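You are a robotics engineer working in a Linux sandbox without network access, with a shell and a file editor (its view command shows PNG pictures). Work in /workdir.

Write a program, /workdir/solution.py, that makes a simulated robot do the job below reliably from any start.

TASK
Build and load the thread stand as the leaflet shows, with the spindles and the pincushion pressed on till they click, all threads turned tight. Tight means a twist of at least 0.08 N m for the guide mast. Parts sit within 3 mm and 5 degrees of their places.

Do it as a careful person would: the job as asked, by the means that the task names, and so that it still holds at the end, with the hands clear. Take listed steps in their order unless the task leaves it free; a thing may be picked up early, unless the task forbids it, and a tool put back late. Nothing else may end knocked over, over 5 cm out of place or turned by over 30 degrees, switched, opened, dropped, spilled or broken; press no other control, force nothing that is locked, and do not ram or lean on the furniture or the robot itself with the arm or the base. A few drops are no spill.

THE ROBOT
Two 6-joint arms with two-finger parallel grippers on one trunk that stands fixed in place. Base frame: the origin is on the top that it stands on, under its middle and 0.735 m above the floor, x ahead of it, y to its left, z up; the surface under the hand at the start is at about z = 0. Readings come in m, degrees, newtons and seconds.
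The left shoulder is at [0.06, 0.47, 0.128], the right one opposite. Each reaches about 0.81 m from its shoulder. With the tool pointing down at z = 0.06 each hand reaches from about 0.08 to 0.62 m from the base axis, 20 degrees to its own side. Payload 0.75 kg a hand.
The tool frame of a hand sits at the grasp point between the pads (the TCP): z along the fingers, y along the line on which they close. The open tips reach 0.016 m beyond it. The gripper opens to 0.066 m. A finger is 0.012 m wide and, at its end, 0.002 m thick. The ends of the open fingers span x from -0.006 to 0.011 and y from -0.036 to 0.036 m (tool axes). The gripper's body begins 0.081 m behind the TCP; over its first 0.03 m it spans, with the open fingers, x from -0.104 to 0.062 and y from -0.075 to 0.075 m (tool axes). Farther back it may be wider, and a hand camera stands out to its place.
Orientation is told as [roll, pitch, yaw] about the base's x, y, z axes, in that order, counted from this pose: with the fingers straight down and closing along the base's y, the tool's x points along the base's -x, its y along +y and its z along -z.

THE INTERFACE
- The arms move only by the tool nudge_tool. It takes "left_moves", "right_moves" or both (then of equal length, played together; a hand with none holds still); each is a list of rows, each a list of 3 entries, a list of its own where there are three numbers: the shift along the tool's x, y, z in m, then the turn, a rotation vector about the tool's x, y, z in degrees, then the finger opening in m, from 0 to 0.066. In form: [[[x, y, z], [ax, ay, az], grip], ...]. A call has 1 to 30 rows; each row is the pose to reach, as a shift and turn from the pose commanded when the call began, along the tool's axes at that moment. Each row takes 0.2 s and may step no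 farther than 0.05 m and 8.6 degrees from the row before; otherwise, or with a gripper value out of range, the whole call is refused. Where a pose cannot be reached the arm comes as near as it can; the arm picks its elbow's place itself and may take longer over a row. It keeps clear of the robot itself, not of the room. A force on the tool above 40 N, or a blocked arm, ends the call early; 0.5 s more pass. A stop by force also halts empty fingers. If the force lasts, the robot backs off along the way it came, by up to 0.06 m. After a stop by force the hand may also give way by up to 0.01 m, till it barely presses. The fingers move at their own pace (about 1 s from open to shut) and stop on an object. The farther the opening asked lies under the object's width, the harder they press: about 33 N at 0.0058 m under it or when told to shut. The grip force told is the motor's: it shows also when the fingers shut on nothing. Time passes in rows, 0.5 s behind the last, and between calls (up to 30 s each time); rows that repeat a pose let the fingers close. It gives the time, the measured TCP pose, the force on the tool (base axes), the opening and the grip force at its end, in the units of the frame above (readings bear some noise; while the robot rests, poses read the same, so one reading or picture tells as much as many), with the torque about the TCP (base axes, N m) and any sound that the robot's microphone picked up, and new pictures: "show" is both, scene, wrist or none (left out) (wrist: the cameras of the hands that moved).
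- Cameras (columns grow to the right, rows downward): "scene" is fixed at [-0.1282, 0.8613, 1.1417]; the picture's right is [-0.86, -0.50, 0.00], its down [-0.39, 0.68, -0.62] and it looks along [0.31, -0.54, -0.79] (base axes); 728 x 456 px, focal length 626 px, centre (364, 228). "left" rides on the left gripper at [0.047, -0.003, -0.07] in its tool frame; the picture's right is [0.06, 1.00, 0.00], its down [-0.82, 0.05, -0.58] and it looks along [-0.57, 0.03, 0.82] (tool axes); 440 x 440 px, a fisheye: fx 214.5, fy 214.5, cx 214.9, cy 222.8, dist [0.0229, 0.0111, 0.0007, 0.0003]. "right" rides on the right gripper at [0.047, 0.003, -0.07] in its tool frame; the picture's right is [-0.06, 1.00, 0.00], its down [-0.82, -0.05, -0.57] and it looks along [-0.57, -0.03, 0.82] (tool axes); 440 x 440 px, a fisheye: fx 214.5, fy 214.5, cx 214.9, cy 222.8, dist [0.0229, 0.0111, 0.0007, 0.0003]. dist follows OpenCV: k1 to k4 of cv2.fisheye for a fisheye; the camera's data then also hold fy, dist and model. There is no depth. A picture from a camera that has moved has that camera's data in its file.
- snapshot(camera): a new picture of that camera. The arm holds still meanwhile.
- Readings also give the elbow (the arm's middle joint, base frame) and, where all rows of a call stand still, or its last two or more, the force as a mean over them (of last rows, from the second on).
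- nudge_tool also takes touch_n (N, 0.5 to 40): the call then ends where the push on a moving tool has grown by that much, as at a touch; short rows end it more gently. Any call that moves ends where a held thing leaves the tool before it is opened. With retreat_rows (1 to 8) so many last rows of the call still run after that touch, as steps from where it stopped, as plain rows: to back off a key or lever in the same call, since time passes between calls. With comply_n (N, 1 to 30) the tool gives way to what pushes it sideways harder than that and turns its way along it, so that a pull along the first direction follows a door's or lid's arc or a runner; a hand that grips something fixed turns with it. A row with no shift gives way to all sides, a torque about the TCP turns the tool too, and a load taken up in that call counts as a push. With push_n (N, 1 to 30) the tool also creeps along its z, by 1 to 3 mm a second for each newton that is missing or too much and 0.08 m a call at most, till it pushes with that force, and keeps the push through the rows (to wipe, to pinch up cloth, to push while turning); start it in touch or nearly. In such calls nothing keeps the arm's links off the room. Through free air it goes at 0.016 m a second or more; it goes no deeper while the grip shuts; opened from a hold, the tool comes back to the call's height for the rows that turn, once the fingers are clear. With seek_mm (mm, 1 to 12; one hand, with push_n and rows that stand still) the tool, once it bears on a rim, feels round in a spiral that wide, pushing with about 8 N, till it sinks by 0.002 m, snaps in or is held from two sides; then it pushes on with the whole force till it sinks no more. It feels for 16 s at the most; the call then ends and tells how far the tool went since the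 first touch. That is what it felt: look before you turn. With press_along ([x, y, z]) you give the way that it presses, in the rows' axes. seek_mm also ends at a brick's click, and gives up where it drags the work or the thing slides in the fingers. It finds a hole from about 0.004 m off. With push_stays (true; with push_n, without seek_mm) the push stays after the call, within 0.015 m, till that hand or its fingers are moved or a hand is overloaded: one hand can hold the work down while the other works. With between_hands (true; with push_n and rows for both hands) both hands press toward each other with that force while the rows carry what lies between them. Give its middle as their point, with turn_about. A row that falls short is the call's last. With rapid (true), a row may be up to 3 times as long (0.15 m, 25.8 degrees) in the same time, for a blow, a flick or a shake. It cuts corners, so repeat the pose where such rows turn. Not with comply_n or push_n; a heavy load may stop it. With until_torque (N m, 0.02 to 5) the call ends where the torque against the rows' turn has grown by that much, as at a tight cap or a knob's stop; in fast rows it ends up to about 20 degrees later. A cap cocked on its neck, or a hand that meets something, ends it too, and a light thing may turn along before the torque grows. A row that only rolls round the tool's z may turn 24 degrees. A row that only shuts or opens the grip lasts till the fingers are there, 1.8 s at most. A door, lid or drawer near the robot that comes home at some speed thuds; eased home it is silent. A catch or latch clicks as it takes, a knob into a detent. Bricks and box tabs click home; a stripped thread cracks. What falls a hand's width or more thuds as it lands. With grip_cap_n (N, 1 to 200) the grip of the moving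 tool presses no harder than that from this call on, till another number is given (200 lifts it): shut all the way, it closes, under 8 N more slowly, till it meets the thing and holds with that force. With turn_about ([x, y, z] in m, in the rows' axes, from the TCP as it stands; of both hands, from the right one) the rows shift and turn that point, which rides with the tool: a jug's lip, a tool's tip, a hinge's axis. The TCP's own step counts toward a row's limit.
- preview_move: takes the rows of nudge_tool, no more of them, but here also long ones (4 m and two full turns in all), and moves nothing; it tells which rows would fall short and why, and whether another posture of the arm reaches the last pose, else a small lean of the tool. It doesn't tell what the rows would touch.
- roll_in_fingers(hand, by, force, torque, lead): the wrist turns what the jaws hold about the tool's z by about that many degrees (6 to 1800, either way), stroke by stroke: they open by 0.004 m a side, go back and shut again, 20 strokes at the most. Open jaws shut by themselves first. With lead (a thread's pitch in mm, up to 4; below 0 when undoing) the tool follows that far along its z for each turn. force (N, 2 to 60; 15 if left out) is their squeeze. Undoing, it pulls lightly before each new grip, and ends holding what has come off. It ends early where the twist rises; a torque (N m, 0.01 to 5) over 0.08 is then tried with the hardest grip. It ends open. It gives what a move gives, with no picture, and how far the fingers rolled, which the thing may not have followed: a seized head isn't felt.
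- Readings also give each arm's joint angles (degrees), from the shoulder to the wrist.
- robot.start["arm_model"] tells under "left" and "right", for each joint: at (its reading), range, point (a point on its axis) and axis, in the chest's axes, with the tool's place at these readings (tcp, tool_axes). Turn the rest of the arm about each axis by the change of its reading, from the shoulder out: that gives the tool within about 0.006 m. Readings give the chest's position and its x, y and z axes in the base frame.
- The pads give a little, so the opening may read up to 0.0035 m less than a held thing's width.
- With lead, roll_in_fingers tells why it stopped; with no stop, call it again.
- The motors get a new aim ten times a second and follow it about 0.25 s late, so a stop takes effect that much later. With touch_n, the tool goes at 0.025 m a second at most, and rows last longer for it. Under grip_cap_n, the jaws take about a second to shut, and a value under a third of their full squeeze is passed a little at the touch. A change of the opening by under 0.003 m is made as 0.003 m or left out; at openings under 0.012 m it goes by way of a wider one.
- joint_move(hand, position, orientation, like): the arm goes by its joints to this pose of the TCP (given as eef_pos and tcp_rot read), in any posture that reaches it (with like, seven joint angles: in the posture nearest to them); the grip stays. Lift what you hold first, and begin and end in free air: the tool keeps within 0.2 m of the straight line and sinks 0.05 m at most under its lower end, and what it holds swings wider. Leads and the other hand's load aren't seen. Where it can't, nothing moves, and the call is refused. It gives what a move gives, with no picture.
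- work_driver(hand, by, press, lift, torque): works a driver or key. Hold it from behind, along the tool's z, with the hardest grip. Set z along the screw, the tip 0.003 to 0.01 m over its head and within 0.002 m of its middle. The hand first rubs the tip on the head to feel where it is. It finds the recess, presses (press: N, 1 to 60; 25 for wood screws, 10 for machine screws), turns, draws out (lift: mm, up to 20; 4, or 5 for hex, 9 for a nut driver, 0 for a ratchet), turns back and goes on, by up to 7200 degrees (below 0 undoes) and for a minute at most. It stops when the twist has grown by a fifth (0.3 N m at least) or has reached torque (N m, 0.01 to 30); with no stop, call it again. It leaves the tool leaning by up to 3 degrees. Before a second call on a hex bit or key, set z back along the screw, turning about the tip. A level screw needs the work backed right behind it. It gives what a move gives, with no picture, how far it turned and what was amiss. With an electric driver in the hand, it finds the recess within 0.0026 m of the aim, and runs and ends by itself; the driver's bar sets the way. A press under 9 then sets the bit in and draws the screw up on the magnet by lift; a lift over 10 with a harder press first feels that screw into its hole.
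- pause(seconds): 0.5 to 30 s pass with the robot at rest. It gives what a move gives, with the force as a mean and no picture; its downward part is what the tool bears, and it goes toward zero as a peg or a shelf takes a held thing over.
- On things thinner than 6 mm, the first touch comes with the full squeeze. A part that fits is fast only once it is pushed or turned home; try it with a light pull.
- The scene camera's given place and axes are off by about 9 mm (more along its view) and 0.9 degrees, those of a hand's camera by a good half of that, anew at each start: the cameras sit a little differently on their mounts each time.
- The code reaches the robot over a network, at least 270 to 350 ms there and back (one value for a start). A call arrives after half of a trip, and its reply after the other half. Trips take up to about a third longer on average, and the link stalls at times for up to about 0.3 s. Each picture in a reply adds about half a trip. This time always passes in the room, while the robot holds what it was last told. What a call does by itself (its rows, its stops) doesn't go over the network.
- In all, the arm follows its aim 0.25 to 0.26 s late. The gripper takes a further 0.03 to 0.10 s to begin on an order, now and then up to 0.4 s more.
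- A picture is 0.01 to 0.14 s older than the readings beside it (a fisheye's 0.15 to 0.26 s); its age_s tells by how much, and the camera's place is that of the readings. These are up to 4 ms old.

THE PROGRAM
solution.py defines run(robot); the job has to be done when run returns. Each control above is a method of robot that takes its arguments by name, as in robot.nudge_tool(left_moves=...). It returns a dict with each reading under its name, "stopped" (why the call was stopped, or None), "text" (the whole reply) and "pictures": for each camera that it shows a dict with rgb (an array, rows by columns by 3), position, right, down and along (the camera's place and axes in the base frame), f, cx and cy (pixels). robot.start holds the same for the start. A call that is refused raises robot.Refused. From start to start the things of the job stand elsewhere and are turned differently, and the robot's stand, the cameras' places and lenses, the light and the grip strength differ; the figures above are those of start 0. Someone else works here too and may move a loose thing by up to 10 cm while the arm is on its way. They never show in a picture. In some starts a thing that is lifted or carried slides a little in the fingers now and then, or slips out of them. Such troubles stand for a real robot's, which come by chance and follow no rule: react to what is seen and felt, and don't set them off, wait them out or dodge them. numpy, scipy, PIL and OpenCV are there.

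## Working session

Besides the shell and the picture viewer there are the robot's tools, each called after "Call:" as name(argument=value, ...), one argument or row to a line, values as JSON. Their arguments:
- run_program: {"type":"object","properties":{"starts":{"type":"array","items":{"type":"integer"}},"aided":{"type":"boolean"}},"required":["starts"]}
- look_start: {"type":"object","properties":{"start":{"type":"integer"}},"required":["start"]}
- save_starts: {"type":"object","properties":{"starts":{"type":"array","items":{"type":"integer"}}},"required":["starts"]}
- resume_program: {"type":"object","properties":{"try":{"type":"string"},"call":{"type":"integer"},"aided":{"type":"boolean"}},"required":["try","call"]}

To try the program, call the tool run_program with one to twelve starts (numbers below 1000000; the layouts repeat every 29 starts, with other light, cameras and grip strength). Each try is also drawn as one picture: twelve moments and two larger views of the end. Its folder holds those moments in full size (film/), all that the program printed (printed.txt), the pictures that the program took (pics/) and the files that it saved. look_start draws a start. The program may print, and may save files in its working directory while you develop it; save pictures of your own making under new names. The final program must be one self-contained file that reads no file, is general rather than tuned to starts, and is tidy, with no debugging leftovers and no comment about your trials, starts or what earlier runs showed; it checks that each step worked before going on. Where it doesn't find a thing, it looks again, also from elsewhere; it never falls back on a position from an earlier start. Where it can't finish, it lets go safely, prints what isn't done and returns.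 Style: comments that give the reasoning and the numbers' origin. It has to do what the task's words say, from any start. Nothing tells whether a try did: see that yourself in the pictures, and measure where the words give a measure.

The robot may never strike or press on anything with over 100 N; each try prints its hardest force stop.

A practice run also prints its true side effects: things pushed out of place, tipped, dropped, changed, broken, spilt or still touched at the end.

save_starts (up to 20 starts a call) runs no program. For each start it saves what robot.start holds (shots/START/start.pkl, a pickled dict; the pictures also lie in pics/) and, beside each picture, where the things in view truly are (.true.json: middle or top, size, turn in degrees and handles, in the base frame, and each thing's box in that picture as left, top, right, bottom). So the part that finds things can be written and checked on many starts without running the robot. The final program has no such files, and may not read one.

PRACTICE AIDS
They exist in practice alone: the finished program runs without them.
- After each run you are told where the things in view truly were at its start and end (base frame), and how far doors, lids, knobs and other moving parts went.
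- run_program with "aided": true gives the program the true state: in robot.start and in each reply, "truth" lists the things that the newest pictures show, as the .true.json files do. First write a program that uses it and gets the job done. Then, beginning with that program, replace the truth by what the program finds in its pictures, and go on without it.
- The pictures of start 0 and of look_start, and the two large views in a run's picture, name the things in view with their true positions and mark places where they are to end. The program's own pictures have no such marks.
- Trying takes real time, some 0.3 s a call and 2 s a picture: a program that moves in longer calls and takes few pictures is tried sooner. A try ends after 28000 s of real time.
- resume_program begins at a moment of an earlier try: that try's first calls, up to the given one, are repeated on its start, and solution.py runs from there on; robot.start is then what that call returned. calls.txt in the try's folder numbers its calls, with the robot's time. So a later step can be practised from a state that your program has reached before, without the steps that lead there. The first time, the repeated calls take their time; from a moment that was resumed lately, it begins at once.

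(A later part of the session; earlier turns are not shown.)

```bash
cd /workdir && cat build.py && cat src/p0_head.py src/p1_geometry.py src/p2_edges.py src/p2b_shapes.py
```

```text
"""src/p*.py -> one file without the practice hooks"""
import glob,re,sys,ast
text=''.join(open(f).read() for f in sorted(glob.glob('/workdir/src/p*.py')))
text=re.sub(r'\n    def note\(self, \*words\):\n.*\n','',text)
lines=[l for l in text.split('\n') if not re.match(r'\s*(if DEBUG\b|self\.note\(|DEBUG = None)',l)]
text='\n'.join(lines)
assert 'DEBUG' not in text and 'note(' not in text
tree=ast.parse(text)
out=sys.argv[1] if len(sys.argv)>1 else '/workdir/final.py'
open(out,'w').write(text)
# names that are defined but never used, locals that are never read, long lines
loads={n.id for n in ast.walk(tree) if isinstance(n,ast.Name) and isinstance(n.ctx,ast.Load)}|{n.attr for n in ast.walk(tree) if isinstance(n,ast.Attribute) and isinstance(n.ctx,ast.Load)}
defs={n.name for n in ast.walk(tree) if isinstance(n,(ast.FunctionDef,ast.ClassDef))}|{n.id for n in ast.walk(tree) if isinstance(n,ast.Name) and isinstance(n.ctx,ast.Store)}|{n.attr for n in ast.walk(tree) if isinstance(n,ast.Attribute) and isinstance(n.ctx,ast.Store)}|{(a.asname or a.name) for n in ast.walk(tree) if isinstance(n,(ast.Import,ast.ImportFrom)) for a in n.names}
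print('unused:',sorted(defs-loads-{'run','_','__init__'}))
for f in ast.walk(tree):
    if isinstance(f,ast.FunctionDef):
        N=[n for n in ast.walk(f) if isinstance(n,ast.Name)]
        u=({n.id for n in N if isinstance(n.ctx,ast.Store)}|{a.arg for a in f.args.args})-{n.id for n in N if isinstance(n.ctx,ast.Load)}-{'_','self'}
        if u: print('  unread in',f.name,u)
print(len(lines),'lines;',sum(len(l)>120 for l in lines),'over 120')
"""Builds and loads the thread stand, in the order of its leaflet: two masts are screwed onto the
studs, the pincushion and three spindles are pressed on till they click, and the cone holders, the
cones, the bobbins and the guide bar are put on.

The arms are soft and their readings some degrees off, while the parts fit within a millimetre.
So the hands' cameras calibrate the arms all the time, against the mat and the stand's base, and
each part is looked at before it is taken, in the hand and in its place. What goes wrong raises
Trouble; the hands then back off, look round for whatever is missing, and try the step again.
"""
import contextlib
import copy
import itertools
import re
from collections import namedtuple

import cv2
import numpy as np
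from scipy.ndimage import gaussian_filter, gaussian_filter1d, maximum_filter1d
from scipy.spatial.transform import Rotation

cv2.setNumThreads(1)

# ----------------------------------------------------------------------------
# Rigid motions. A pose is a 4 x 4 matrix; lengths are in m, angles in radians.
# ----------------------------------------------------------------------------
MM = 1e-3
DEG = np.pi / 180
EX, EY, UP = np.eye(3)


class Trouble(Exception):
    """A step did not work; the text says what was seen or felt."""


# A fit to a picture that shows too little can also fail in its arithmetic, and is then tried again likewise.
MISHAPS = (Trouble, ValueError, IndexError, ArithmeticError, cv2.error)


def unit(v):
    return np.asarray(v, float) / (np.linalg.norm(v, axis=-1, keepdims=True) + 1e-12)


def norm(v):
    return float(np.linalg.norm(v))


def wrap(angle):
    return (angle + np.pi) % (2 * np.pi) - np.pi


def turn(vector):
    """The rotation matrix of a rotation vector."""
    return cv2.Rodrigues(np.array(vector, float).reshape(3, 1))[0]


def turn_vector(rotation):
    return Rotation.from_matrix(rotation).as_rotvec()


def turn_onto(a, b):
    """The shortest rotation that takes direction a to direction b."""
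    axis = np.cross(a, b)
    if norm(axis) < 1e-9:
        axis = 1e-12 * np.cross(a, EX if abs(a[0]) < 0.9 else EY)
    return turn(axis / norm(axis) * np.arctan2(norm(axis), np.dot(a, b)))


def angle_between(a, b):
    return float(np.arccos(np.clip(unit(a) @ unit(b), -1, 1)))


def pose(position=(0, 0, 0), rotation=np.eye(3)):
    matrix = np.eye(4)
    matrix[:3, :3], matrix[:3, 3] = rotation, position
    return matrix


def flat_pose(x, y, yaw, z=0.0):
    return pose((x, y, z), turn(yaw * UP))


def yaw_of(matrix):
    return float(np.arctan2(matrix[1, 0], matrix[0, 0]))


def inverse(matrix):
    return pose(-matrix[:3, :3].T @ matrix[:3, 3], matrix[:3, :3].T)


def apply(matrix, points):
    return np.asarray(points) @ matrix[:3, :3].T + matrix[:3, 3]


def shifted(matrix, shift):
    return pose(shift) @ matrix


def from_twist(twist):
    return pose(twist[:3], turn(twist[3:]))


def to_twist(matrix):
    return np.r_[matrix[:3, 3], turn_vector(matrix[:3, :3])]


def between(a, b, step=0.02, step_angle=6 * DEG):
    """Poses along the straight way from a (left out) to b."""
    twist = to_twist(inverse(a) @ b)
    count = int(np.ceil(max(norm(twist[:3]) / step, norm(twist[3:]) / step_angle, 1e-6)))
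    return [a @ from_twist(twist * (i + 1) / count) for i in range(count)]


TOOL_DOWN = np.diag([-1.0, 1.0, -1.0])  # the tool's axes at roll, pitch, yaw = 0


def tool_axes(yaw, lean=0.0):
    """Fingers down, the camera looking toward yaw; lean > 0 swings the tips that way."""
    return turn(yaw * UP) @ turn(-lean * EY) @ TOOL_DOWN


# ----------------------------------------------------------------------------
# The arm's kinematics; the link lengths are those of robot.start["arm_model"].
# ----------------------------------------------------------------------------
UPPER_ARM = np.array([0.06, 0.0, 0.30])  # shoulder to elbow, with the shoulder at 0
FOREARM = 0.30
HAND_LENGTH = 0.20  # wrist to TCP
SHOULDER = {"left": np.array([0.06, 0.47, 0.128]), "right": np.array([0.06, -0.47, 0.128])}
SIDE = {"left": 1, "right": -1}


def about_y(angle):
    c, s = np.cos(angle), np.sin(angle)
    return np.array([[c, 0, s], [0, 1, 0], [-s, 0, c]])


def about_z(angle):
    c, s = np.cos(angle), np.sin(angle)
    return np.array([[c, -s, 0], [s, c, 0], [0, 0, 1]])


def forward(hand, q, stretch=(0.0, 0.0)):
    """The tool's pose at six joint angles; stretch lengthens the two long links."""
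    sense = -SIDE[hand]
    axes = about_z(sense * q[0]) @ about_y(q[1])
    point = SHOULDER[hand] + axes @ (UPPER_ARM + stretch[0] * UP)
    axes = axes @ about_y(q[2])
    point = point + axes[:, 2] * (FOREARM + stretch[1])
    axes = axes @ about_z(sense * q[3]) @ about_y(q[4]) @ about_z(sense * q[5])
    return pose(point + HAND_LENGTH * axes[:, 2], axes)


def joints_for(hand, tool):
    """The elbow-up joint angles for a tool pose; a pose out of reach gives the stretched arm."""
    sense, upper = -SIDE[hand], norm(UPPER_ARM)
    bend = np.arctan2(UPPER_ARM[0], UPPER_ARM[2])
    wrist = tool[:3, 3] - HAND_LENGTH * tool[:3, 2] - SHOULDER[hand]
    span = np.clip(norm(wrist), 0.05, upper + FOREARM - 1e-6)
    swing = np.arctan2(wrist[1], wrist[0])
    elbow = np.arccos((span**2 - upper**2 - FOREARM**2) / (2 * upper * FOREARM)) + bend
    shoulder = (np.arctan2(np.hypot(*wrist[:2]), wrist[2]) - bend
                - np.arccos((span**2 + upper**2 - FOREARM**2) / (2 * upper * span)))
    rest = (about_z(swing) @ about_y(shoulder + elbow)).T @ tool[:3, :3]
    return np.array([sense * swing, shoulder, elbow, sense * np.arctan2(rest[1, 2], rest[0, 2]),
                     np.arccos(np.clip(rest[2, 2], -1, 1)),
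                     sense * np.arctan2(rest[2, 1], -rest[2, 0])])


# ----------------------------------------------------------------------------
# Pictures, and fitting the outlines of known shapes to their edges.
#
# An outline is an array with a row for each edge point, in the shape's frame:
# the point, the edge's direction, the outward direction, a weight for red, green
# and blue (the weighted colour rises outward), and 1 where it may also fall.
# ----------------------------------------------------------------------------
DARKER = (0.33, 0.33, 0.33, 0)
BRIGHTER = (-0.33, -0.33, -0.33, 0)
ANY_SHADE = (0.33, 0.33, 0.33, 1)
PROFILE_STEP = 0.5  # px between the samples across an edge
EDGE_FLOOR = 0.02  # relative change per px that grain and soft shadows stay under
# Straight edges fit best with the lens's centre this many px off the given one.
CENTRE_OFFSET = np.array([-0.2, -0.9])


class View:
    """A hand camera's picture, with the readings that belong to it."""

    def __init__(self, hand, picture, width, nominal_mount):
        self.hand, self.width, self.rgb = hand, width, picture["rgb"]
        self.focal = np.array([picture["f"], picture["fy"]])
        self.centre = np.array([picture["cx"], picture["cy"]]) + CENTRE_OFFSET
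        self.dist = np.array(picture["dist"])
        self.read = camera_of(picture) @ inverse(nominal_mount)
        self.joints = joints_for(hand, self.read)
        self.tool = self.camera = None  # true poses, set by the calibration
        self.jitter = np.eye(4)  # what the calibration's model leaves over in this picture
        self.free = np.ones(self.rgb.shape[:2], np.uint8)
        self.white = np.ones(3)
        self.faces_plate = self.shows_plate = False  # whether it should show the base plate, and does

    def _radius_factor(self, angle):
        return 1 + angle**2 * np.polyval(self.dist[::-1], angle**2)

    def project(self, points):
        """Pixels of points in the camera's frame (OpenCV's fisheye model)."""
        points = np.asarray(points, float)
        aside = np.hypot(points[..., 0], points[..., 1]) + 1e-12
        angle = np.arctan2(aside, points[..., 2])
        scale = angle * self._radius_factor(angle) / aside
        return points[..., :2] * scale[..., None] * self.focal + self.centre

    def pixels(self, points):
        return self.project(apply(inverse(self.camera), points))

    def shows(self, pixels):
        """Which pixels lie in the picture and are not covered."""
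        index = np.round(pixels).astype(int)
        limit = np.array(self.free.shape[::-1]) - 3
        inside = ((index >= 3) & (index < limit)).all(-1)
        index = np.clip(index, 0, limit)
        return inside & (self.free[index[..., 1], index[..., 0]] > 0)

    def colours(self, pixels):
        grid = np.atleast_2d(pixels).astype(np.float32)
        grid = grid if grid.ndim == 3 else grid[None]
        found = cv2.remap(self.rgb.astype(np.float32), grid[..., 0], grid[..., 1],
                          cv2.INTER_LINEAR, borderMode=cv2.BORDER_REPLICATE)
        return found.reshape(np.shape(pixels)[:-1] + (3,))

    def uncover(self):
        """Everything inside the fisheye's image circle (67 degrees) counts as seen."""
        self.free[:] = 0
        cv2.circle(self.free, tuple(np.int32(self.centre)), int(1.17 * self.focal[0]), 1, -1)

    def cover_fingers(self):
        for side in (1, -1):
            corners = FINGER_SHADOW * [1, side, 1] + [0, side * self.width / 2, 0]
            rim = np.vstack([np.linspace(a, b, 10) for a, b in zip(corners, np.roll(corners, -1, 0))])
            cv2.fillPoly(self.free, [np.int32(np.round(self.pixels(apply(self.tool, rim))))], 0)

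    def cover(self, points, free=0):
        """Leave out the part of the picture that the hull of these points takes up; or take it in."""
        local = apply(inverse(self.camera), points)
        local = local[local[:, 2] > 0]
        if len(local) > 2:
            hull = cv2.convexHull(np.int32(np.round(self.project(local))))
            cv2.fillConvexPoly(self.free, hull, free)
            cv2.polylines(self.free, [hull], True, free, 15 if free else 3)


def camera_of(picture):
    u, _, v = np.linalg.svd(np.c_[picture["right"], picture["down"], picture["along"]])
    return pose(picture["position"], u @ v)


def line_edge(a, b, outward, look, count):
    a, b = np.array(a, float), np.array(b, float)
    points = a + (b - a) * ((np.arange(count) + 0.5) / count)[:, None]
    return np.hstack([points, np.tile(np.r_[unit(b - a), outward, look], (count, 1))])


def ring_edge(centre, radius, look, count):
    angle = np.arange(count) * 2 * np.pi / count
    outward = np.c_[np.cos(angle), np.sin(angle), 0 * angle]
    return np.hstack([centre + radius * outward, np.cross(UP, outward), outward,
                      np.tile(look, (count, 1))])


def slab_edges(eye, half, bottom, top, side_look, top_look, spacing):
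    """A slab's silhouette: the lower edge of a side that faces the eye, else the upper one."""
    edges = []
    for axis, sign in itertools.product((0, 1), (1, -1)):
        outward, along = sign * np.eye(3)[axis], half[1 - axis] * np.eye(3)[1 - axis]
        facing = sign * eye[axis] > half[axis]
        middle = half[axis] * outward + UP * (bottom if facing else top)
        edges.append(line_edge(middle - along, middle + along, outward, side_look if facing else top_look,
                               max(3, int(2 * half[1 - axis] / spacing))))
    return np.vstack(edges)


def any_shade(outline):
    """The outline for a close fit: a colour's edge lies inside a shaded or shiny rim."""
    return lambda eye: outline(eye) * np.r_[np.ones(12), 0] + np.r_[np.zeros(12), 1]


def edge_profiles(view, in_camera, outline, reach):
    """For the outline's visible points: how strongly the picture shows such an edge at each
    offset up to reach px, and how that offset changes with a twist of the shape."""
    edges = outline(inverse(in_camera)[:3, 3])
    edges = edges[view.shows(view.project(apply(in_camera, edges[:, :3])))]
    if not len(edges):
        return np.zeros((0, int(2 * reach / PROFILE_STEP) + 1)), np.zeros((0, 6))
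    points, tiny = edges[:, :3], 1e-5
    pixel = view.project(apply(in_camera, points))
    slope = np.stack([view.project(apply(in_camera, points + tiny * e)) - pixel
                      for e in np.eye(3)], -1) / tiny
    along = unit(np.einsum("nij,nj->ni", slope, edges[:, 3:6]))
    normal = along[:, ::-1] * [1, -1]
    normal *= np.sign(np.einsum("ni,nij,nj->n", normal, slope, edges[:, 6:9]))[:, None]
    by_shift = np.einsum("ni,nij->nj", normal, slope)
    margin = 4
    offsets = np.arange(-reach - margin, reach + margin + 0.01, PROFILE_STEP)
    grid = pixel[:, None] + offsets[:, None] * normal[:, None]
    samples = view.colours(np.vstack([grid + k * along[:, None] for k in (-1.2, 0, 1.2)]))
    samples = samples.reshape(3, len(points), -1, 3).mean(0) / view.white
    # Dividing by the local level makes an edge in shadow count as much as one in the light.
    change = (gaussian_filter1d(samples, 1.4, axis=1, order=1) / PROFILE_STEP
              / (gaussian_filter1d(samples.mean(2, keepdims=True), 8, axis=1) + 12))
    strength = np.einsum("nsc,nc->ns", change, edges[:, 9:12])
    strength = np.where(edges[:, 12:13] > 0, np.sqrt((change**2).mean(2)), strength) * view.shows(grid)
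    cut = int(margin / PROFILE_STEP)
    return strength[:, cut:-cut], np.hstack([by_shift, np.cross(points, by_shift)])


def nearest_edges(strength, reach):
    """The offset and strength of each profile's best peak, nearer ones preferred."""
    offsets = np.arange(-reach, reach + 0.01, PROFILE_STEP)
    peak = (strength[:, 1:-1] > strength[:, :-2]) & (strength[:, 1:-1] >= strength[:, 2:])
    merit = peak * np.maximum(strength[:, 1:-1], 0) * np.exp(-(offsets[1:-1] / reach) ** 2)
    rows, best = np.arange(len(strength)), merit.argmax(1) + 1
    a, b, c = (strength[rows, best + k] for k in (-1, 0, 1))
    found = merit.max(1) > 0
    fine = np.where(found, (a - c) / np.minimum(2 * (a - 2 * b + c), -1e-9), 0)
    return offsets[best] + PROFILE_STEP * fine, b * found


Fit = namedtuple("Fit", "z weight found seen")


def fit_outlines(pairs, place, size, start=None):
    """Find the unknowns z (a priori standard normal) for which the outlines lie on the edges.

    pairs are (view, outline); place(z) gives each shape's pose in its view's camera frame.
    Gives z, its inverse covariance, and for each pair how many points were found and seen.
    With a z to start from, only the edges next to that are taken.
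    """
    def linearise(z):
        poses, tiny = place(z), 1e-3
        back = [inverse(p) for p in poses]
        steps = np.array([[b @ p for b, p in zip(back, place(z + tiny * e))] for e in np.eye(size)])
        twists = np.concatenate([steps[..., :3, 3], steps[..., [2, 0, 1], [1, 2, 0]]], -1)
        return twists.transpose(1, 2, 0) / tiny

    def measure(z, reach):
        parts = [edge_profiles(view, p, outline, reach) for (view, outline), p in zip(pairs, place(z))]
        owner = np.concatenate([np.full(len(s), i) for i, (s, _) in enumerate(parts)]).astype(int)
        return (np.vstack([s for s, _ in parts]),
                np.vstack([j @ t for (_, j), t in zip(parts, twists)]), owner)

    z = np.zeros(size) if start is None else start
    twists = linearise(z)
    for spread in (1.0, 0.3) if start is None else ():
        _, jacobian, _ = measure(z, 1)
        if len(jacobian) < 6:
            break
        doubt = spread * np.percentile(np.linalg.norm(jacobian, axis=1), 80)
        if doubt < 1.2:
            break
        reach = int(np.clip(2.5 * doubt, 4, 45))
        strength, jacobian, _ = measure(z, reach)
        z = z + search_edges(strength, jacobian, reach, z, spread)
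        twists = linearise(z) if spread == 1.0 else twists
    for reach in (4, 3, 2):
        strength, jacobian, owner = measure(z, reach)
        offset, height = nearest_edges(strength, reach)
        trust, step = np.clip(height / EDGE_FLOOR - 1, 0, 2) / 2, np.zeros(size)
        for scale in (0.6 * reach, 0.4 * reach, 0.8):
            # Neighbouring points err alike, so each counts as if it were 0.7 px uncertain.
            weight = trust / (1 + ((offset - jacobian @ step) / scale) ** 2) ** 2 / 0.7**2
            normal = jacobian.T @ (jacobian * weight[:, None]) + np.eye(size)
            step = np.linalg.solve(normal, jacobian.T @ (weight * offset) - z)
        z = z + step
    good = (trust > 0) & (abs(offset - jacobian @ step) < 1.0)
    return Fit(z, normal, np.bincount(owner, good, len(pairs)), np.bincount(owner, None, len(pairs)))


def rough_merits(view, poses, edges):
    """From 0 to 1 for each of many poses in the camera's frame: how well these edge points lie,
    to within a few pixels, on edges that run their way."""
    rgb = np.float32(view.rgb / view.white)
    level = cv2.GaussianBlur(rgb.mean(2), (0, 0), 4) + 12
    down, right = (gaussian_filter(rgb, (0.8, 0.8, 0), order=order) for order in ((1, 0, 0), (0, 1, 0)))
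    # Doubling a slope's angle makes rising and falling edges alike.
    slopes = gaussian_filter(((right + 1j * down) ** 2).mean(2) / level**2, 1.2)
    pixel, ahead = (view.project(points @ poses[:, :3, :3].transpose(0, 2, 1) + poses[:, None, :3, 3])
                    for points in (edges[:, :3], edges[:, :3] + 1e-4 * edges[:, 3:6]))
    column, row = np.moveaxis(np.clip(pixel.round().astype(int), 0, len(slopes) - 1), -1, 0)
    across = -(slopes[row, column] / np.exp(2j * np.angle((ahead - pixel) @ [1, 1j]))).real
    return np.where(view.shows(pixel), np.tanh(np.sqrt(np.maximum(across, 0)) / (2 * EDGE_FLOOR)), 0.4).mean(1)


def search_edges(strength, jacobian, reach, z, spread):
    """The step of z that puts the most points on an edge, by ever narrower random trials."""
    rng = np.random.default_rng(0)
    _, gain, ways = np.linalg.svd(jacobian, full_matrices=False)
    ways = ways[: max(1, int((gain > 0.5 * np.sqrt(len(jacobian))).sum()))]
    moves, rows = jacobian @ ways.T, np.arange(len(jacobian))
    merit = np.tanh(np.maximum(strength, 0) / (3 * EDGE_FLOOR))
    mean, factor = np.zeros(len(ways)), spread * np.eye(len(ways))
    for _ in range(7):
        blur = max(1.0, 0.3 * np.median(np.linalg.norm(moves @ factor, axis=1)) / PROFILE_STEP)
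        soft = gaussian_filter1d(maximum_filter1d(merit, int(blur) | 1, axis=1), 0.6 * blur, axis=1)
        soft[:, [0, -1]] = 0
        trials = mean + rng.standard_normal((800, len(ways))) @ factor.T
        index = np.clip(((trials @ moves.T + reach) / PROFILE_STEP + 0.5).astype(int), 0, soft.shape[1] - 1)
        score = 60 * soft[rows, index].mean(1) - 0.5 * ((trials @ ways + z) ** 2).sum(1)
        best = trials[np.argsort(-score)[:30]]
        mean = best.mean(0)
        factor = np.linalg.cholesky(1.4 * np.atleast_2d(np.cov(best.T)) + 1e-8 * np.eye(len(ways)))
    return mean @ ways


class Round:
    """A turned shape: (radius, height) corners in mm from the foot up, and how its
    silhouette looks. rings are further circles in it: (radius, height, look)."""

    def __init__(self, profile, look, rings=(), spacing=2.5):
        corners = MM * np.array([(0, profile[0][1]), *profile, (0, profile[-1][1])], float)
        self.radii, self.heights = corners.T
        self.look, self.spacing = look, spacing * MM
        rise = unit(np.diff(corners, axis=0))
        self.normals = np.c_[rise[:, 1], -rise[:, 0]]  # of each face: outward and upward parts
        # Each convex corner is a circle, of which a stretch can be part of the silhouette.
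        circles = [(self._circle(*corners[i + 1], look), self.normals[i], self.normals[i + 1])
                   for i in range(len(rise) - 1)
                   if rise[i, 0] * rise[i + 1, 1] - rise[i, 1] * rise[i + 1, 0] > 1e-3]
        self.circles = np.vstack([points for points, _, _ in circles])
        self.faces = [np.vstack([c[0][:, 6:9] * c[k][0] + UP * c[k][1] for c in circles]) for k in (1, 2)]
        self.rings = np.vstack([np.zeros((0, 13))] + [self._circle(MM * r, MM * z, ring_look)
                                                      for r, z, ring_look in rings])

    def _circle(self, radius, height, look):
        return ring_edge(height * UP, radius, look, max(12, int(2 * np.pi * radius / self.spacing)))

    def radius_at(self, height):
        return np.interp(height, self.heights + 1e-9 * np.arange(len(self.heights)), self.radii, 0, 0)

    def hides(self, points, eye, beyond=False):
        """Whether the shape lies before these points, or with beyond, anywhere on their rays."""
        steps = 3 * self.radii.max() * np.linspace(-1 if beyond else 0.02, 1, 41) ** 3
        probes = points[:, None] + steps[:, None] * unit(eye - points)[:, None]
        return (np.hypot(probes[..., 0], probes[..., 1]) < self.radius_at(probes[..., 2]) - 0.3 * MM).any(1)

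    def outline(self, eye):
        rim = self.circles.copy()
        facing = [((eye - rim[:, :3]) * normals).sum(1) for normals in self.faces]
        rim[:, 6:9] = unit(self.faces[0] * abs(facing[1])[:, None] + self.faces[1] * abs(facing[0])[:, None])
        edges = [rim[facing[0] * facing[1] < 0]]
        bearing, distance = np.arctan2(eye[1], eye[0]), np.hypot(eye[0], eye[1]) + 1e-9
        for i, (outward, upward) in enumerate(self.normals):
            radii, heights = self.radii[i:i + 2], self.heights[i:i + 2]
            count = int(round(np.hypot(np.ptp(radii), np.ptp(heights)) / self.spacing))
            if outward < 0.05 or not count:
                continue
            cosine = (radii[0] - upward / outward * (eye[2] - heights[0])) / distance
            for side in (1, -1) if abs(cosine) < 1 else ():
                radial = about_z(bearing + side * np.arccos(cosine))[:, 0]
                ends = radii[:, None] * radial + heights[:, None] * UP
                edges.append(line_edge(*ends, outward * radial + upward * UP, self.look, min(count, 14)))
        edges = np.vstack(edges)
        edges = edges[~self.hides(edges[:, :3], eye, beyond=True)]
        return np.vstack([edges, self.rings[~self.hides(self.rings[:, :3], eye)]])
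```

```bash
cd /workdir && cat src/p9_job.py
```

```text
# ----------------------------------------------------------------------------
# The job, in the leaflet's order.
# ----------------------------------------------------------------------------
# place: where the part's foot ends on the plate; entry: how far over that it first meets what
# it goes on; dip: from how much deeper it is surely on that; catch: how far off it may be
# to slide on, from the bores' clearance and the chamfers.
Step = namedtuple("Step", "kind place entry dip catch")
STEPS = ([Step(MAST, stud, 0.009, 0.0022, 0.0009) for stud in STUDS]
         + [Step(CUSHION, PEG, 0.009, 0.003, 0.0009)]
         + [Step(SPINDLE, hole - SPINDLE_DEPTH * UP, SPINDLE_DEPTH, 0.0035, 0.0009) for hole in HOLES]
         + [Step(HOLDER, hole, SPINDLE_HEIGHT, 0.0045, 0.0012) for hole in HOLES]
         + [Step(cone, hole + 0.003 * UP, SPINDLE_HEIGHT - 0.003, 0.005, 0.004) for cone, hole in zip(CONES, HOLES)]
         + [Step(bobbin, pin, 0.016, 0.0045, 0.0009) for bobbin, pin in zip(BOBBINS, PINS)]
         + [Step(BAR, np.mean(STUDS, 0) + MAST_SHOULDER * UP, 0.013, 0.009, 0.0012)])
CLICKING = [number for number, step in enumerate(STEPS) if step.kind in (CUSHION, SPINDLE)]
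ATTEMPTS, PECKS = 12, 7
TIGHT = 0.1  # N m; the task asks for 0.08, and the reading is good to a few hundredths
THREAD_PITCH = 0.001  # the studs are M6
THREAD_TURN = 1400 * DEG  # a mast starts on its thread 4 mm over the plate; what stops it sooner is not its seat
STROKE = 150 * DEG  # to either side of the last joint's middle


class Builder(Handler):
    def __init__(self, robot):
        super().__init__(robot)
        self.plate_lost = False
        self.screwed = {}  # by the number of its step, how far each mast has been turned

    def call(self, name, **arguments):
        """A snap tells that the part under the working hand went home, a pop that it came loose again."""
        reply = super().call(name, **arguments)
        for sound in re.findall("snap|click|pop", str(reply.get("heard"))):
            number = min(CLICKING, key=lambda number: min(
                norm((arm.tool[:3, 3] - self.goal(STEPS[number]).where[:3, 3])[:2]) for arm in self.arms.values()))
            (self.done.discard if sound == "pop" else self.done.add)(number)
        return reply

    def goal(self, step):
        return Goal(self.scene.plate.pose @ pose(step.place), step.entry + 0.035, FINE_SPAN)

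    # The base.

    def sight_plate(self, arm):
        """A view of the base; raise if that has gone."""
        view = self.see(arm)
        if view.faces_plate and not view.shows_plate:
            self.calibration.doubt("plate", 0.008, 0.05)
            if not self.learn(view, 0.7):
                self.plate_lost = True
                raise Trouble("the base is no longer where it was")
        return view

    def seek_plate(self):
        """Look at the base from several sides. If it has been moved, it is still about the same way round."""
        views, middle, last = [], self.scene.plate.middle, yaw_of(self.scene.plate.pose)
        for offset in ((0, 0.08), (0, -0.08), (0.1, 0), (0, 0.2), (0, -0.2), (-0.1, 0)):
            views += filter(None, [self.see_point(middle + [*offset, 0], views)])
            if len(views) >= 3 and sum(view.shows_plate for view in views) < 2:
                x, y, yaw = plate_place(views)
                self.calibration.doubt("plate", 0.012, 0.05, (x, y, last + wrap(2 * (yaw - last)) / 2))
                self.scene.update()
                if any([self.learn(view, 0.75) for view in views]):  # once one view has fixed it, the others need show less
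                    for view in [view for view in views if not view.shows_plate]:
                        self.learn(view)
            if sum(view.shows_plate for view in views) >= 2:
                self.plate_lost = False
                return
        raise Trouble("the base isn't found")

    def arrange_plate(self):
        """Slide the base, with the way cleared first, till the left hand reaches both studs."""
        for _ in range(12):
            if awkwardness(self.scene, self.scene.plate.pose) < 1:
                return
            slide = best_slide(self.scene)
            self.note("slide to", slide.path[-1][:2, 3] / MM, yaw_of(slide.path[-1]) / DEG, [t.kind.name for t in slide.blockers], awkwardness(self.scene, slide.path[-1]))
            for thing in slide.blockers:
                self.set_aside(thing, "left", [Thing(PLATE, where) for where in slide.path])
            self.slide(slide)
        raise Trouble("the base doesn't stay where it is slid to")

    def slide(self, slide):
        plate = self.scene.plate
        for hand, (width, hold) in slide.grips.items():
            arm = self.use(hand) if hand == "left" else self.arms[hand]
            arm.grip = width + PICK_GAP
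            self.travel(arm, shifted(plate.pose @ hold, 0.06 * UP))
            self.sight_plate(arm)
            self.move(arm, shifted(plate.pose @ hold, 0.02 * UP), 0.009)
            self.sight_plate(arm)
            self.settle(arm, plate.pose @ hold)
            self.note("handle", hand, arm.miss(plate.pose @ hold) / MM)
        for hand, (width, _) in slide.grips.items():
            self.arms[hand].set_grip(0)
        held = all(self.arms[hand].width > 0.4 * width for hand, (width, _) in slide.grips.items())
        if held:
            start, end = plate.pose, slide.path[-1]
            count = 2 + int((1 + 0.4 * slide.bent) * norm(end[:3, 3] - start[:3, 3]) / 0.006 + abs(wrap(yaw_of(end) - yaw_of(start))) / (2.5 * DEG))
            holds = {hand: inverse(start) @ arm.tool for hand, arm in self.arms.items()}
            path = plate_path(start, end, slide.bent, count)[1:] + [end]
            self.follow({hand: [where @ hold for where in path] for hand, hold in holds.items()})
            # The two hands tell where the base has got to.
            before, after = (np.array([apply(where, PAD) for where in tools])[:, :2]
                             for tools in (holds.values(), [arm.tool for arm in self.arms.values()]))
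            yaw = np.angle(complex(*(after[0] - after[1])) / complex(*(before[0] - before[1])))
            self.calibration.doubt("plate", 0.005, 0.05, (*(after.mean(0) - about_z(yaw)[:2, :2] @ before.mean(0)), yaw))
            self.scene.update()
        for hand, (width, _) in slide.grips.items():
            self.let_go(self.arms[hand], width + PICK_GAP, 0.06)
        for arm in self.arms.values():
            self.sight_plate(arm)
        self.note("slid", plate.pose[:2, 3] / MM, yaw_of(plate.pose) / DEG, held)

    # Mounting a part.

    def fetch(self, step):
        """Take a part for this step in a hold in which it can be mounted; one that no hand can
        take so is first set down upright, or handed on by way of the table."""
        for hops in range(5):
            things, goal = self.scene.loose(step.kind), self.goal(step)
            # A rod that has dropped may lie in the way of the others, so it is sought and taken first.
            if not things or step.kind in RODS and self.missing(step.kind) > 0 and self.scene.retries < 4:
                raise Trouble(f"a {step.kind.name} isn't found")
            things = [thing for thing in things if thing.carrier is None] or things
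            moves = [best_move(self.scene, thing, [goal]) for thing in things if not thing.is_lying_rod]
            move = min(moves, key=lambda move: move.cost, default=NO_MOVE)
            ideal, hand = min((cost + place_station(self.scene, hand, things[0], hold, goal)[0], hand)
                              for hand in SIDE for cost, hold in holds_of(step.kind, range(-40, 41, 10)))
            self.note("fetch", step.kind.name, move.hand, "%.1f/%.1f" % (move.cost, ideal))
            if move.cost < ideal + 3 + 3 * hops:
                return self.pick(move)
            if not np.isfinite(ideal):
                break
            self.set_aside(min(things, key=lambda thing: thing.tilt), hand)
        raise Trouble(f"no hand can bring the {step.kind.name} to its place")

    def thread_on(self, arm, number):
        """Bring the load over its stud, hole or pin and onto it. The gears' play, which no reading
        shows, is as large as the bores' clearance. So the part is set down gently, and each time
        that it meets a rim, again a little farther out along a spiral."""
        load, kind, step, tool, unseen = arm.load, arm.load.kind, STEPS[number], None, 0

        def aimed(peck, height):
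            radius = (0.55 + 0.15 * (self.scene.retries % 4)) * step.catch * np.sqrt(peck)
            angle = 137.5 * DEG * (peck + PECKS * self.scene.retries)
            aim = flat_pose(radius * np.cos(angle), radius * np.sin(angle), 3 * radius * np.sin(1.7 * angle), step.entry + height)
            return turned_like(kind, self.goal(step).where @ aim, inverse(load.in_hand), tool)

        for peck in range(PECKS):
            if tool is None:
                if kind in RODS:
                    self.inspect(arm)
                tool = self.carry(arm, self.goal(step))
                view = self.sight_plate(arm)
                if kind not in RODS:
                    self.sight_load(arm, view)
            self.move(arm, aimed(peck, 0.016), 0.005)
            view = self.sight_plate(arm)
            if kind in RODS and self.shifted_in_hand(arm, view):
                tool = None
                continue
            unseen = 0 if kind in RODS or self.sight_load(arm, view, bumped=peck > 0) else unseen + 1
            if unseen > 2:
                raise Trouble(f"the {kind.name} can't be made out in the {arm.hand} hand")
            foot = load.in_hand[:3, 3]
            self.move(arm, arm.poised(aimed(peck, 0), foot, 0.005), 0.004)
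            self.sight_plate(arm)
            sunk = self.creep_down(arm, aimed(peck, 0), foot, step.dip + 0.003, step.catch / 3, not kind.round)
            self.note("peck", kind.name, peck, (inverse(self.goal(step).where) @ arm.tool @ load.in_hand)[:2, 3] / MM, "sunk %.1f" % (sunk / MM), arm.force)
            if sunk > step.dip:
                return
            self.lift(arm, 0.022)
        self.calibration.doubt("plate", 0.002, 0.01)
        raise Trouble(f"the {kind.name} doesn't go on")

    def screw(self, arm, number):
        """Turn a mast that the hand holds on the wrist's axis, stroke by stroke. Once it bears,
        it is turned on till the pads slip on it, which they do at about 0.2 N m."""
        for _ in range(12):
            angle = arm.roll_to(STROKE)
            bears = "torque" in (arm.roll(angle, THREAD_PITCH * angle / (2 * np.pi), until_torque=TIGHT)["stopped"] or "")
            self.screwed[number] += angle - arm.roll_to(STROKE)
            self.note("stroke", "%.0f" % (self.screwed[number] / DEG), bears, arm.width)
            arm.set_grip(MAST.width + RELEASE_GAP)
            arm.roll(arm.roll_to(-STROKE))
            arm.set_grip(0)
            if arm.width < MAST.width - 0.002:  # it is at the pads' edge
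                break
            if bears:
                twists = [arm.roll(25 * DEG, step=8 * DEG)[arm.hand + "_wrist_torque"][2] for _ in range(4)]
                self.screwed[number] += 100 * DEG
                self.note("twists", twists)
                if sorted(np.abs(twists))[-2] > TIGHT and self.screwed[number] > THREAD_TURN and arm.width > MAST.width - 0.002:
                    self.done.add(number)
                    break
        arm.set_grip(MAST.width + RELEASE_GAP)
        self.lift(arm, 0.07)
        self.calibration.doubt("plate", 0.004, 0.02)
        self.sight_plate(arm)

    def press(self, arm, number, point, forces):
        """Push ever harder till it clicks, or till the hand sinks with no click."""
        top = arm.tool[2, 3]
        for force in forces:
            if number not in self.done and arm.tool[2, 3] > top - 0.007:
                arm.bear(force, point)
                self.note("press", force, "%.1f" % ((top - arm.tool[2, 3]) / MM), arm.force, number in self.done)

    def seat(self, number, thing):
        """Enter a part as being in its place."""
        thing.carrier, thing.seat = self.scene.plate, pose(STEPS[number].place)
        self.mounted[number], self.screwed[number] = thing, 0.0
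        self.scene.things = self.scene.without(thing) + [thing]
        self.scene.update()

    def mount(self, number):
        step, kind = STEPS[number], STEPS[number].kind
        arm = next((arm for arm in self.arms.values() if arm.load), None) or self.fetch(step)
        self.thread_on(arm, number)
        thing, foot = arm.load, arm.load.in_hand[:3, 3]
        home = shifted(arm.tool, (self.goal(step).where[2, 3] - apply(arm.tool, foot)[2]) * UP)
        if kind in CONES:
            # It creeps over the holder's top, as it would ram that if it were a little off.
            if self.settle(arm, shifted(home, 0.03 * UP), foot, 0.012) < 0.007:
                raise Trouble(f"the {kind.name} sticks on its holder")
        elif kind not in (MAST, HOLDER):
            if self.creep_down(arm, home, foot, 0.007, np.inf) > 0.007 and kind is BAR:
                raise Trouble("the guide bar finds nothing to rest on")
            if number in CLICKING:
                self.press(arm, number, foot, (8, 12, 16, 20))
            if arm.miss(home)[2] < -0.008 and number not in self.done:
                raise Trouble(f"the {kind.name} sticks on its way down")
        self.note("down", kind.name, arm.miss(home) / MM, arm.force)
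        if kind is MAST:
            arm.bear(3, foot)
        if kind is MAST and thing.in_hand[2, 2] < -np.cos(5 * DEG):
            arm.load = None
            self.seat(number, thing)
            self.screw(arm, number)
        else:
            # A holder or a cone fits so closely that the hand would pry the spindle loose; it slides home by itself.
            self.let_go(arm, kind.width + RELEASE_GAP, 0.07, pushing=kind not in (HOLDER, *CONES))
            self.calibration.doubt("plate", 0.001, 0.005)
            self.seat(number, thing)
        return arm

    def reach_for(self, thing, holds, opening):
        """Bring the better hand close over a mounted part; gives it and its pose at one of the holds."""
        tools = np.vstack([spun(thing.kind, thing.pose) @ hold for hold in holds])
        cost, index, hand = min((*best_station(self.scene, hand, tools, opening, 0.05, self.scene.without(thing), limit=FINE_SPAN), hand)
                                for hand in SIDE)
        if not np.isfinite(cost):
            raise Trouble(f"no hand reaches the {thing.kind.name}")
        arm, hold = self.use(hand), inverse(thing.pose) @ tools[index]
        arm.grip = max(opening, 0.03)
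        self.travel(arm, shifted(thing.pose @ hold, 0.05 * UP))
        for height in (0.025, 0.012):
            views = views_of(thing.middle, [self.sight_plate(arm)], self.scene.without(thing))
            # Till it is fast, it may lean in its seat.
            where, merit = fit_pose(thing.kind, views, thing.pose, 0.0012, 0.0005, 1.5 * DEG)
            self.note("reach", thing.kind.name, (apply(where, 2 * thing.kind.middle) - apply(thing.pose, 2 * thing.kind.middle)) / MM, "%.2f" % merit)
            grip = apply(hold, PAD) * UP
            tool = shifted(thing.pose @ hold, (merit > SURE) * (apply(where, grip) - apply(thing.pose, grip)) * [1, 1, 0])
            self.move(arm, shifted(tool, height * UP), 0.005)
        return arm, tool

    def press_on_top(self, number):
        """Press with the shut fingertips, as a part that needs more than their friction slides in them."""
        thing = self.mounted[number]
        arm, tool = self.reach_for(thing, [holding(2 * thing.kind.middle[2], lean * DEG, TIPS) for lean in (0, 15, -15)], 0.0)
        arm.set_grip(0)
        self.settle(arm, shifted(tool, 0.002 * UP), TIPS, 0.008, 0.0005)
        self.press(arm, number, TIPS, (8, 13, 18, 23, 28, 33))
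        arm.bear(0)
        self.lift(arm, 0.04)

    def confirm(self, number, views):
        """Raise unless a part is seen in its place; while there is doubt, it is looked at from other sides.
        Its height shows only in its size, and so less well."""
        thing = self.mounted[number]
        for more in (True, True, False):
            near = views_of(thing.middle, views, self.scene.without(thing))
            where, merit = fit_pose(thing.kind, near, thing.pose, 0.0008, 0.0015, 0.7 * DEG, 0 if thing.kind.round else 0.3 * DEG)
            self.note("seated", thing.kind.name, (where[:3, 3] - thing.pose[:3, 3]) / MM, "%.2f" % merit)
            if DEBUG and near: DEBUG("picture", near[0], where, thing.kind)
            if merit > SURE and norm((where[:3, 3] - thing.pose[:3, 3]) * [1, 1, 0.4]) < 0.003:
                return
            views = views + list(filter(None, [self.see_point(thing.middle, views)] if more else []))
        raise self.lose(self.mounted.pop(number), f"the {thing.kind.name} isn't in its place")

    def advance(self, number):
        """Do what is still to be done of a step."""
        kind, arm = STEPS[number].kind, min(self.arms.values(), key=lambda arm: arm.tool[2, 3])
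        if number not in self.mounted:
            if kind is MAST and not self.loads():
                self.arrange_plate()
            arm = self.mount(number)
        if number in self.done:
            return
        thing = self.mounted[number]
        if kind is MAST:
            arm, tool = self.reach_for(thing, [hold for _, hold in holds_of(MAST, [0])], 0.03)
            self.settle(arm, tool)
            arm.set_grip(0)
            self.screw(arm, number)
        elif number in CLICKING:
            self.press_on_top(number)
        if number in self.done:
            return
        self.confirm(number, [self.sight_plate(arm)])
        if kind is MAST or number in CLICKING:
            raise Trouble(f"the {kind.name} isn't fast")
        self.done.add(number)

    def back_off(self):
        """Get the hands up from whatever they are near."""
        for arm in self.arms.values():
            if arm.load is None:
                arm.set_grip(min(arm.width + PICK_GAP, OPEN))
            points = placed([arm.tool], bulk(arm.width, arm.load))[0]
            near = [thing.points[:, 2].max() for thing in self.scene.things if thing.kind not in (POST, EASEL)
                    and thing.distance(points).min() < 0.006]
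            rise = max(near, default=MAT_TOP) + 0.015 - points[:, 2].min()
            if rise > 0:
                self.lift(arm, max(0.01, rise))

    def is_spare(self, load, number):
        return load.kind is not STEPS[number].kind or number in self.mounted

    def recover(self, number):
        """Find again what is lost, and put down a part that is of no use for the step as it is held."""
        step, lost_at = STEPS[number], self.lost_at
        self.scene.update()
        self.back_off()
        if self.plate_lost:
            self.seek_plate()
        for arm in self.arms.values():
            regrip = self.scene.retries % 3 == 0 and (step.kind not in RODS or self.scene.retries > 3)  # rods roll and topple
            if arm.load and (regrip or self.is_spare(arm.load, number) or not np.isfinite(self.station(arm, self.goal(step))[0])):
                self.stow(arm)
        # A part that was lost over its place may have fallen onto it; a spindle would lean there, and is sought.
        if (step.kind is not SPINDLE and self.missing(step.kind) > 0 and number not in self.mounted and lost_at is not None
                and norm((lost_at - self.goal(step).where[:3, 3])[:2]) < 0.04):
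            self.seat(number, Thing(step.kind, None))
            with contextlib.suppress(Trouble):
                self.confirm(number, [])
        self.search(near=lost_at)

    def next_step(self):
        """The first step that is not done; but a rod in the hand, which can't stand by itself, goes first."""
        waiting = sorted(set(range(len(STEPS))) - self.done)
        rods = [arm.load.kind for arm in self.arms.values() if arm.load and arm.load.kind in RODS]
        return next((number for number in waiting if STEPS[number].kind in rods and number not in self.mounted), waiting[0])

    def build(self):
        failures, upset = [0] * len(STEPS), False
        while len(self.done) < len(STEPS):
            number = self.next_step()
            self.scene.retries = failures[number]
            try:
                if upset or any(self.is_spare(load, number) for load in self.loads()):
                    self.recover(number)
                upset = False
                self.advance(number)
                if DEBUG: DEBUG("step", self, number)
            except MISHAPS as trouble:
                print(f"{STEPS[number].kind.name}: {trouble}")
                self.note("TROUBLE", trouble)
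                if DEBUG and not isinstance(trouble, Trouble): import traceback; print("CRASH", traceback.format_exc()[-900:])
                if DEBUG: DEBUG("trouble", self, number)
                failures[number], upset = failures[number] + 1, True
                if failures[number] == ATTEMPTS:
                    raise

    def clear_hands(self):
        with contextlib.suppress(*MISHAPS):
            self.back_off()
        for arm in self.arms.values():
            with contextlib.suppress(*MISHAPS):
                if arm.load:
                    self.stow(arm)
                self.rest(arm)


def run(robot):
    builder = Builder(robot)
    try:
        builder.search(builder.survey())
        builder.build()
        print("The thread stand is built and loaded.")
    except MISHAPS as trouble:
        print(f"Given up: {trouble}. Not done:",
              ", ".join(step.kind.name for number, step in enumerate(STEPS) if number not in builder.done))
    builder.clear_hands()
```

```bash
cd /workdir && cat dry.py
```

```text
from dev import *
import dev
dev.PLAY=np.zeros(6); dev.STIFFNESS=STIFFNESS*100; Arm.command=lambda s,j,sl:forward(s.hand,j)
F=pickle.load(open('/workdir/found.pkl','rb'))
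class Fake:
    Refused=KeyError
    def __init__(s,n):
        s.start=pickle.load(open(f'/workdir/shots/{n}/start.pkl','rb')); s.T={h:posture(h,*REST) for h in SIDE}; s.w={h:.066 for h in SIDE}; s.rows=0; s.calls=0; s.log=[]; s.held={}
        s.start.update(s.reply())
    def reply(s):
        r={'stopped':None}
        for h,T in s.T.items(): r.update({h+'_eef_pos':T[:3,3],h+'_tcp_rot':Rotation.from_matrix(T[:3,:3]@TOOL_DOWN).as_euler('xyz',True),h+'_width':s.w[h],h+'_ft_force':[0,0,0]})
        return r
    def nudge_tool(s,**k):
        s.calls+=1
        for h in SIDE:
            R=k.get(h+'_moves')
            if R:
                P=[np.eye(4)]+[from_twist(np.r_[r[0],np.array(r[1])*DEG]) for r in R]; s.rows+=len(R)
                for a,b in zip(P,P[1:]):
                    t=to_twist(inverse(a)@b); assert norm(t[:3])<.05 and norm(t[3:])<8.6*DEG,t
                s.T[h]=s.T[h]@P[-1]; s.w[h]=max(R[-1][2],s.held.get(h,.005))
        return dict(s.reply(),heard=None)
    def roll_in_fingers(s,**k): s.w[k['hand']]=.066; return dict(s.reply(),stopped='twist')
    def note(s,*a):
        s.log.append(a)
        if os.environ.get('V') and a[0] in os.environ['V'].split(','): print('   ',*a)
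class Dry(Builder):
    def see(s,arm): return None
    def see_point(s,*a): return None
    def recognise(s,t,views):
        if 22*DEG<t.tilt<35*DEG: t.pose=s.scene.rested(t.kind,t.middle[:2],np.eye(3))
        if 90*DEG<t.tilt<130*DEG and t.kind not in RODS: t.pose=s.scene.rested(t.kind,t.middle[:2],about_z(np.arctan2(*t.pose[1::-1,2]))@about_y(t.kind.rests[0]))
    def sight_load(s,*a,**k): return True
    def shifted_in_hand(s,*a): return False
    def press(s,arm,n,*a): s.done.add(n)
    def sight_plate(s,*a): pass
    def confirm(s,*a): pass
    def creep_down(s,arm,goal,point,depth,within=.001,spin=False): return Builder.creep_down(s,arm,goal,point,.003 if within==np.inf else depth,within,spin)
    def screw(s,arm,n): s.robot.held.pop(arm.hand,0); arm.set_grip(.022); s.done.add(n); s.lift(arm,.07)
    def pick(s,m): s.robot.held[m.hand]=m.thing.kind.width; return Builder.pick(s,m)
    def let_go(s,arm,*a,**k): s.robot.held.pop(arm.hand,0); return Builder.let_go(s,arm,*a,**k)
    def recover(s,*a): raise RuntimeError('trouble')
def setup(n):
    b=Dry(Fake(n)); T=truth0(n); sc=b.scene; cal=b.calibration; by=lambda k:[t for t in T if t['name']==k]
    m=np.array([t['centre'] for t in by('guide mast')]); my=.05 if m[:,1].max()>.39 else 0 if m[:,1].max()>.34 else -.05
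    cal.doubt('mat',.01,.01,(.38,my,-np.pi/2)); p=by('thread stand base')[0]; cal.doubt('plate',.01,.01,(*p['centre'][:2],p['yaw']*DEG))
    sc.things+=[Thing(EASEL,sc.mat@pose((0,MAT_HALF[1]+.029,-MAT_TOP),turn(-30*DEG*EX))@pose((.02,0,0))),sc.plate]; sc.update()
    def add(k,t):
        H=list(sc.lying(k,t['centre'][:2],t.get('yaw',0)*DEG)); sc.things.append(Thing(k,min(H,key=lambda h:abs(angle_between(h[0][:3,2],UP)/DEG-t['tilt']))[0]))
    for t in by('cone holder'): add(HOLDER,t)
    rng=np.random.default_rng(n)
    for K,name in((CONES,'quilting thread cone'),(BOBBINS,'large metal bobbin')):
        for i,t in zip(rng.permutation(3),by(name)): add(K[i],t)
    add(BAR,by('thread guide bar')[0])
    if n in F: sc.things.append(Thing(CUSHION,dict(F[n])['pincushion']))
    else: add(CUSHION,dict(centre=(.159,.078),tilt=180) if n==18 else dict(centre=(.265,-.2),tilt=0))
    R=Thing(RACK,flat_pose(*m.mean(0)[:2],np.pi/2,MAT_TOP)); sc.things.append(R)
    sc.update(); return b
if __name__=='__main__':
  for n in map(int,sys.argv[1:]):
    t0=time.time(); b=setup(n)
    try: b.build(); res='ok'
    except RuntimeError: res='FAIL at %d'%len(b.done)
    L=b.robot.log
    print(n,res,'%.0fs'%(time.time()-t0),'calls',b.robot.calls,'rows',b.robot.rows,'|',*[' %s %.0f %s %.1f;'%(a[1].round(),a[2],[x[:4] for x in a[3]],a[4]) for a in L if a[0]=='slide to'],'aside',' '.join(''.join(w[:2] for w in a[1].split())+a[2][0]+a[5] for a in L if a[0]=='aside'),'| cost',' '.join(a[2][0]+a[3] for a in L if a[0]=='fetch' and a[2]),flush=True)
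```

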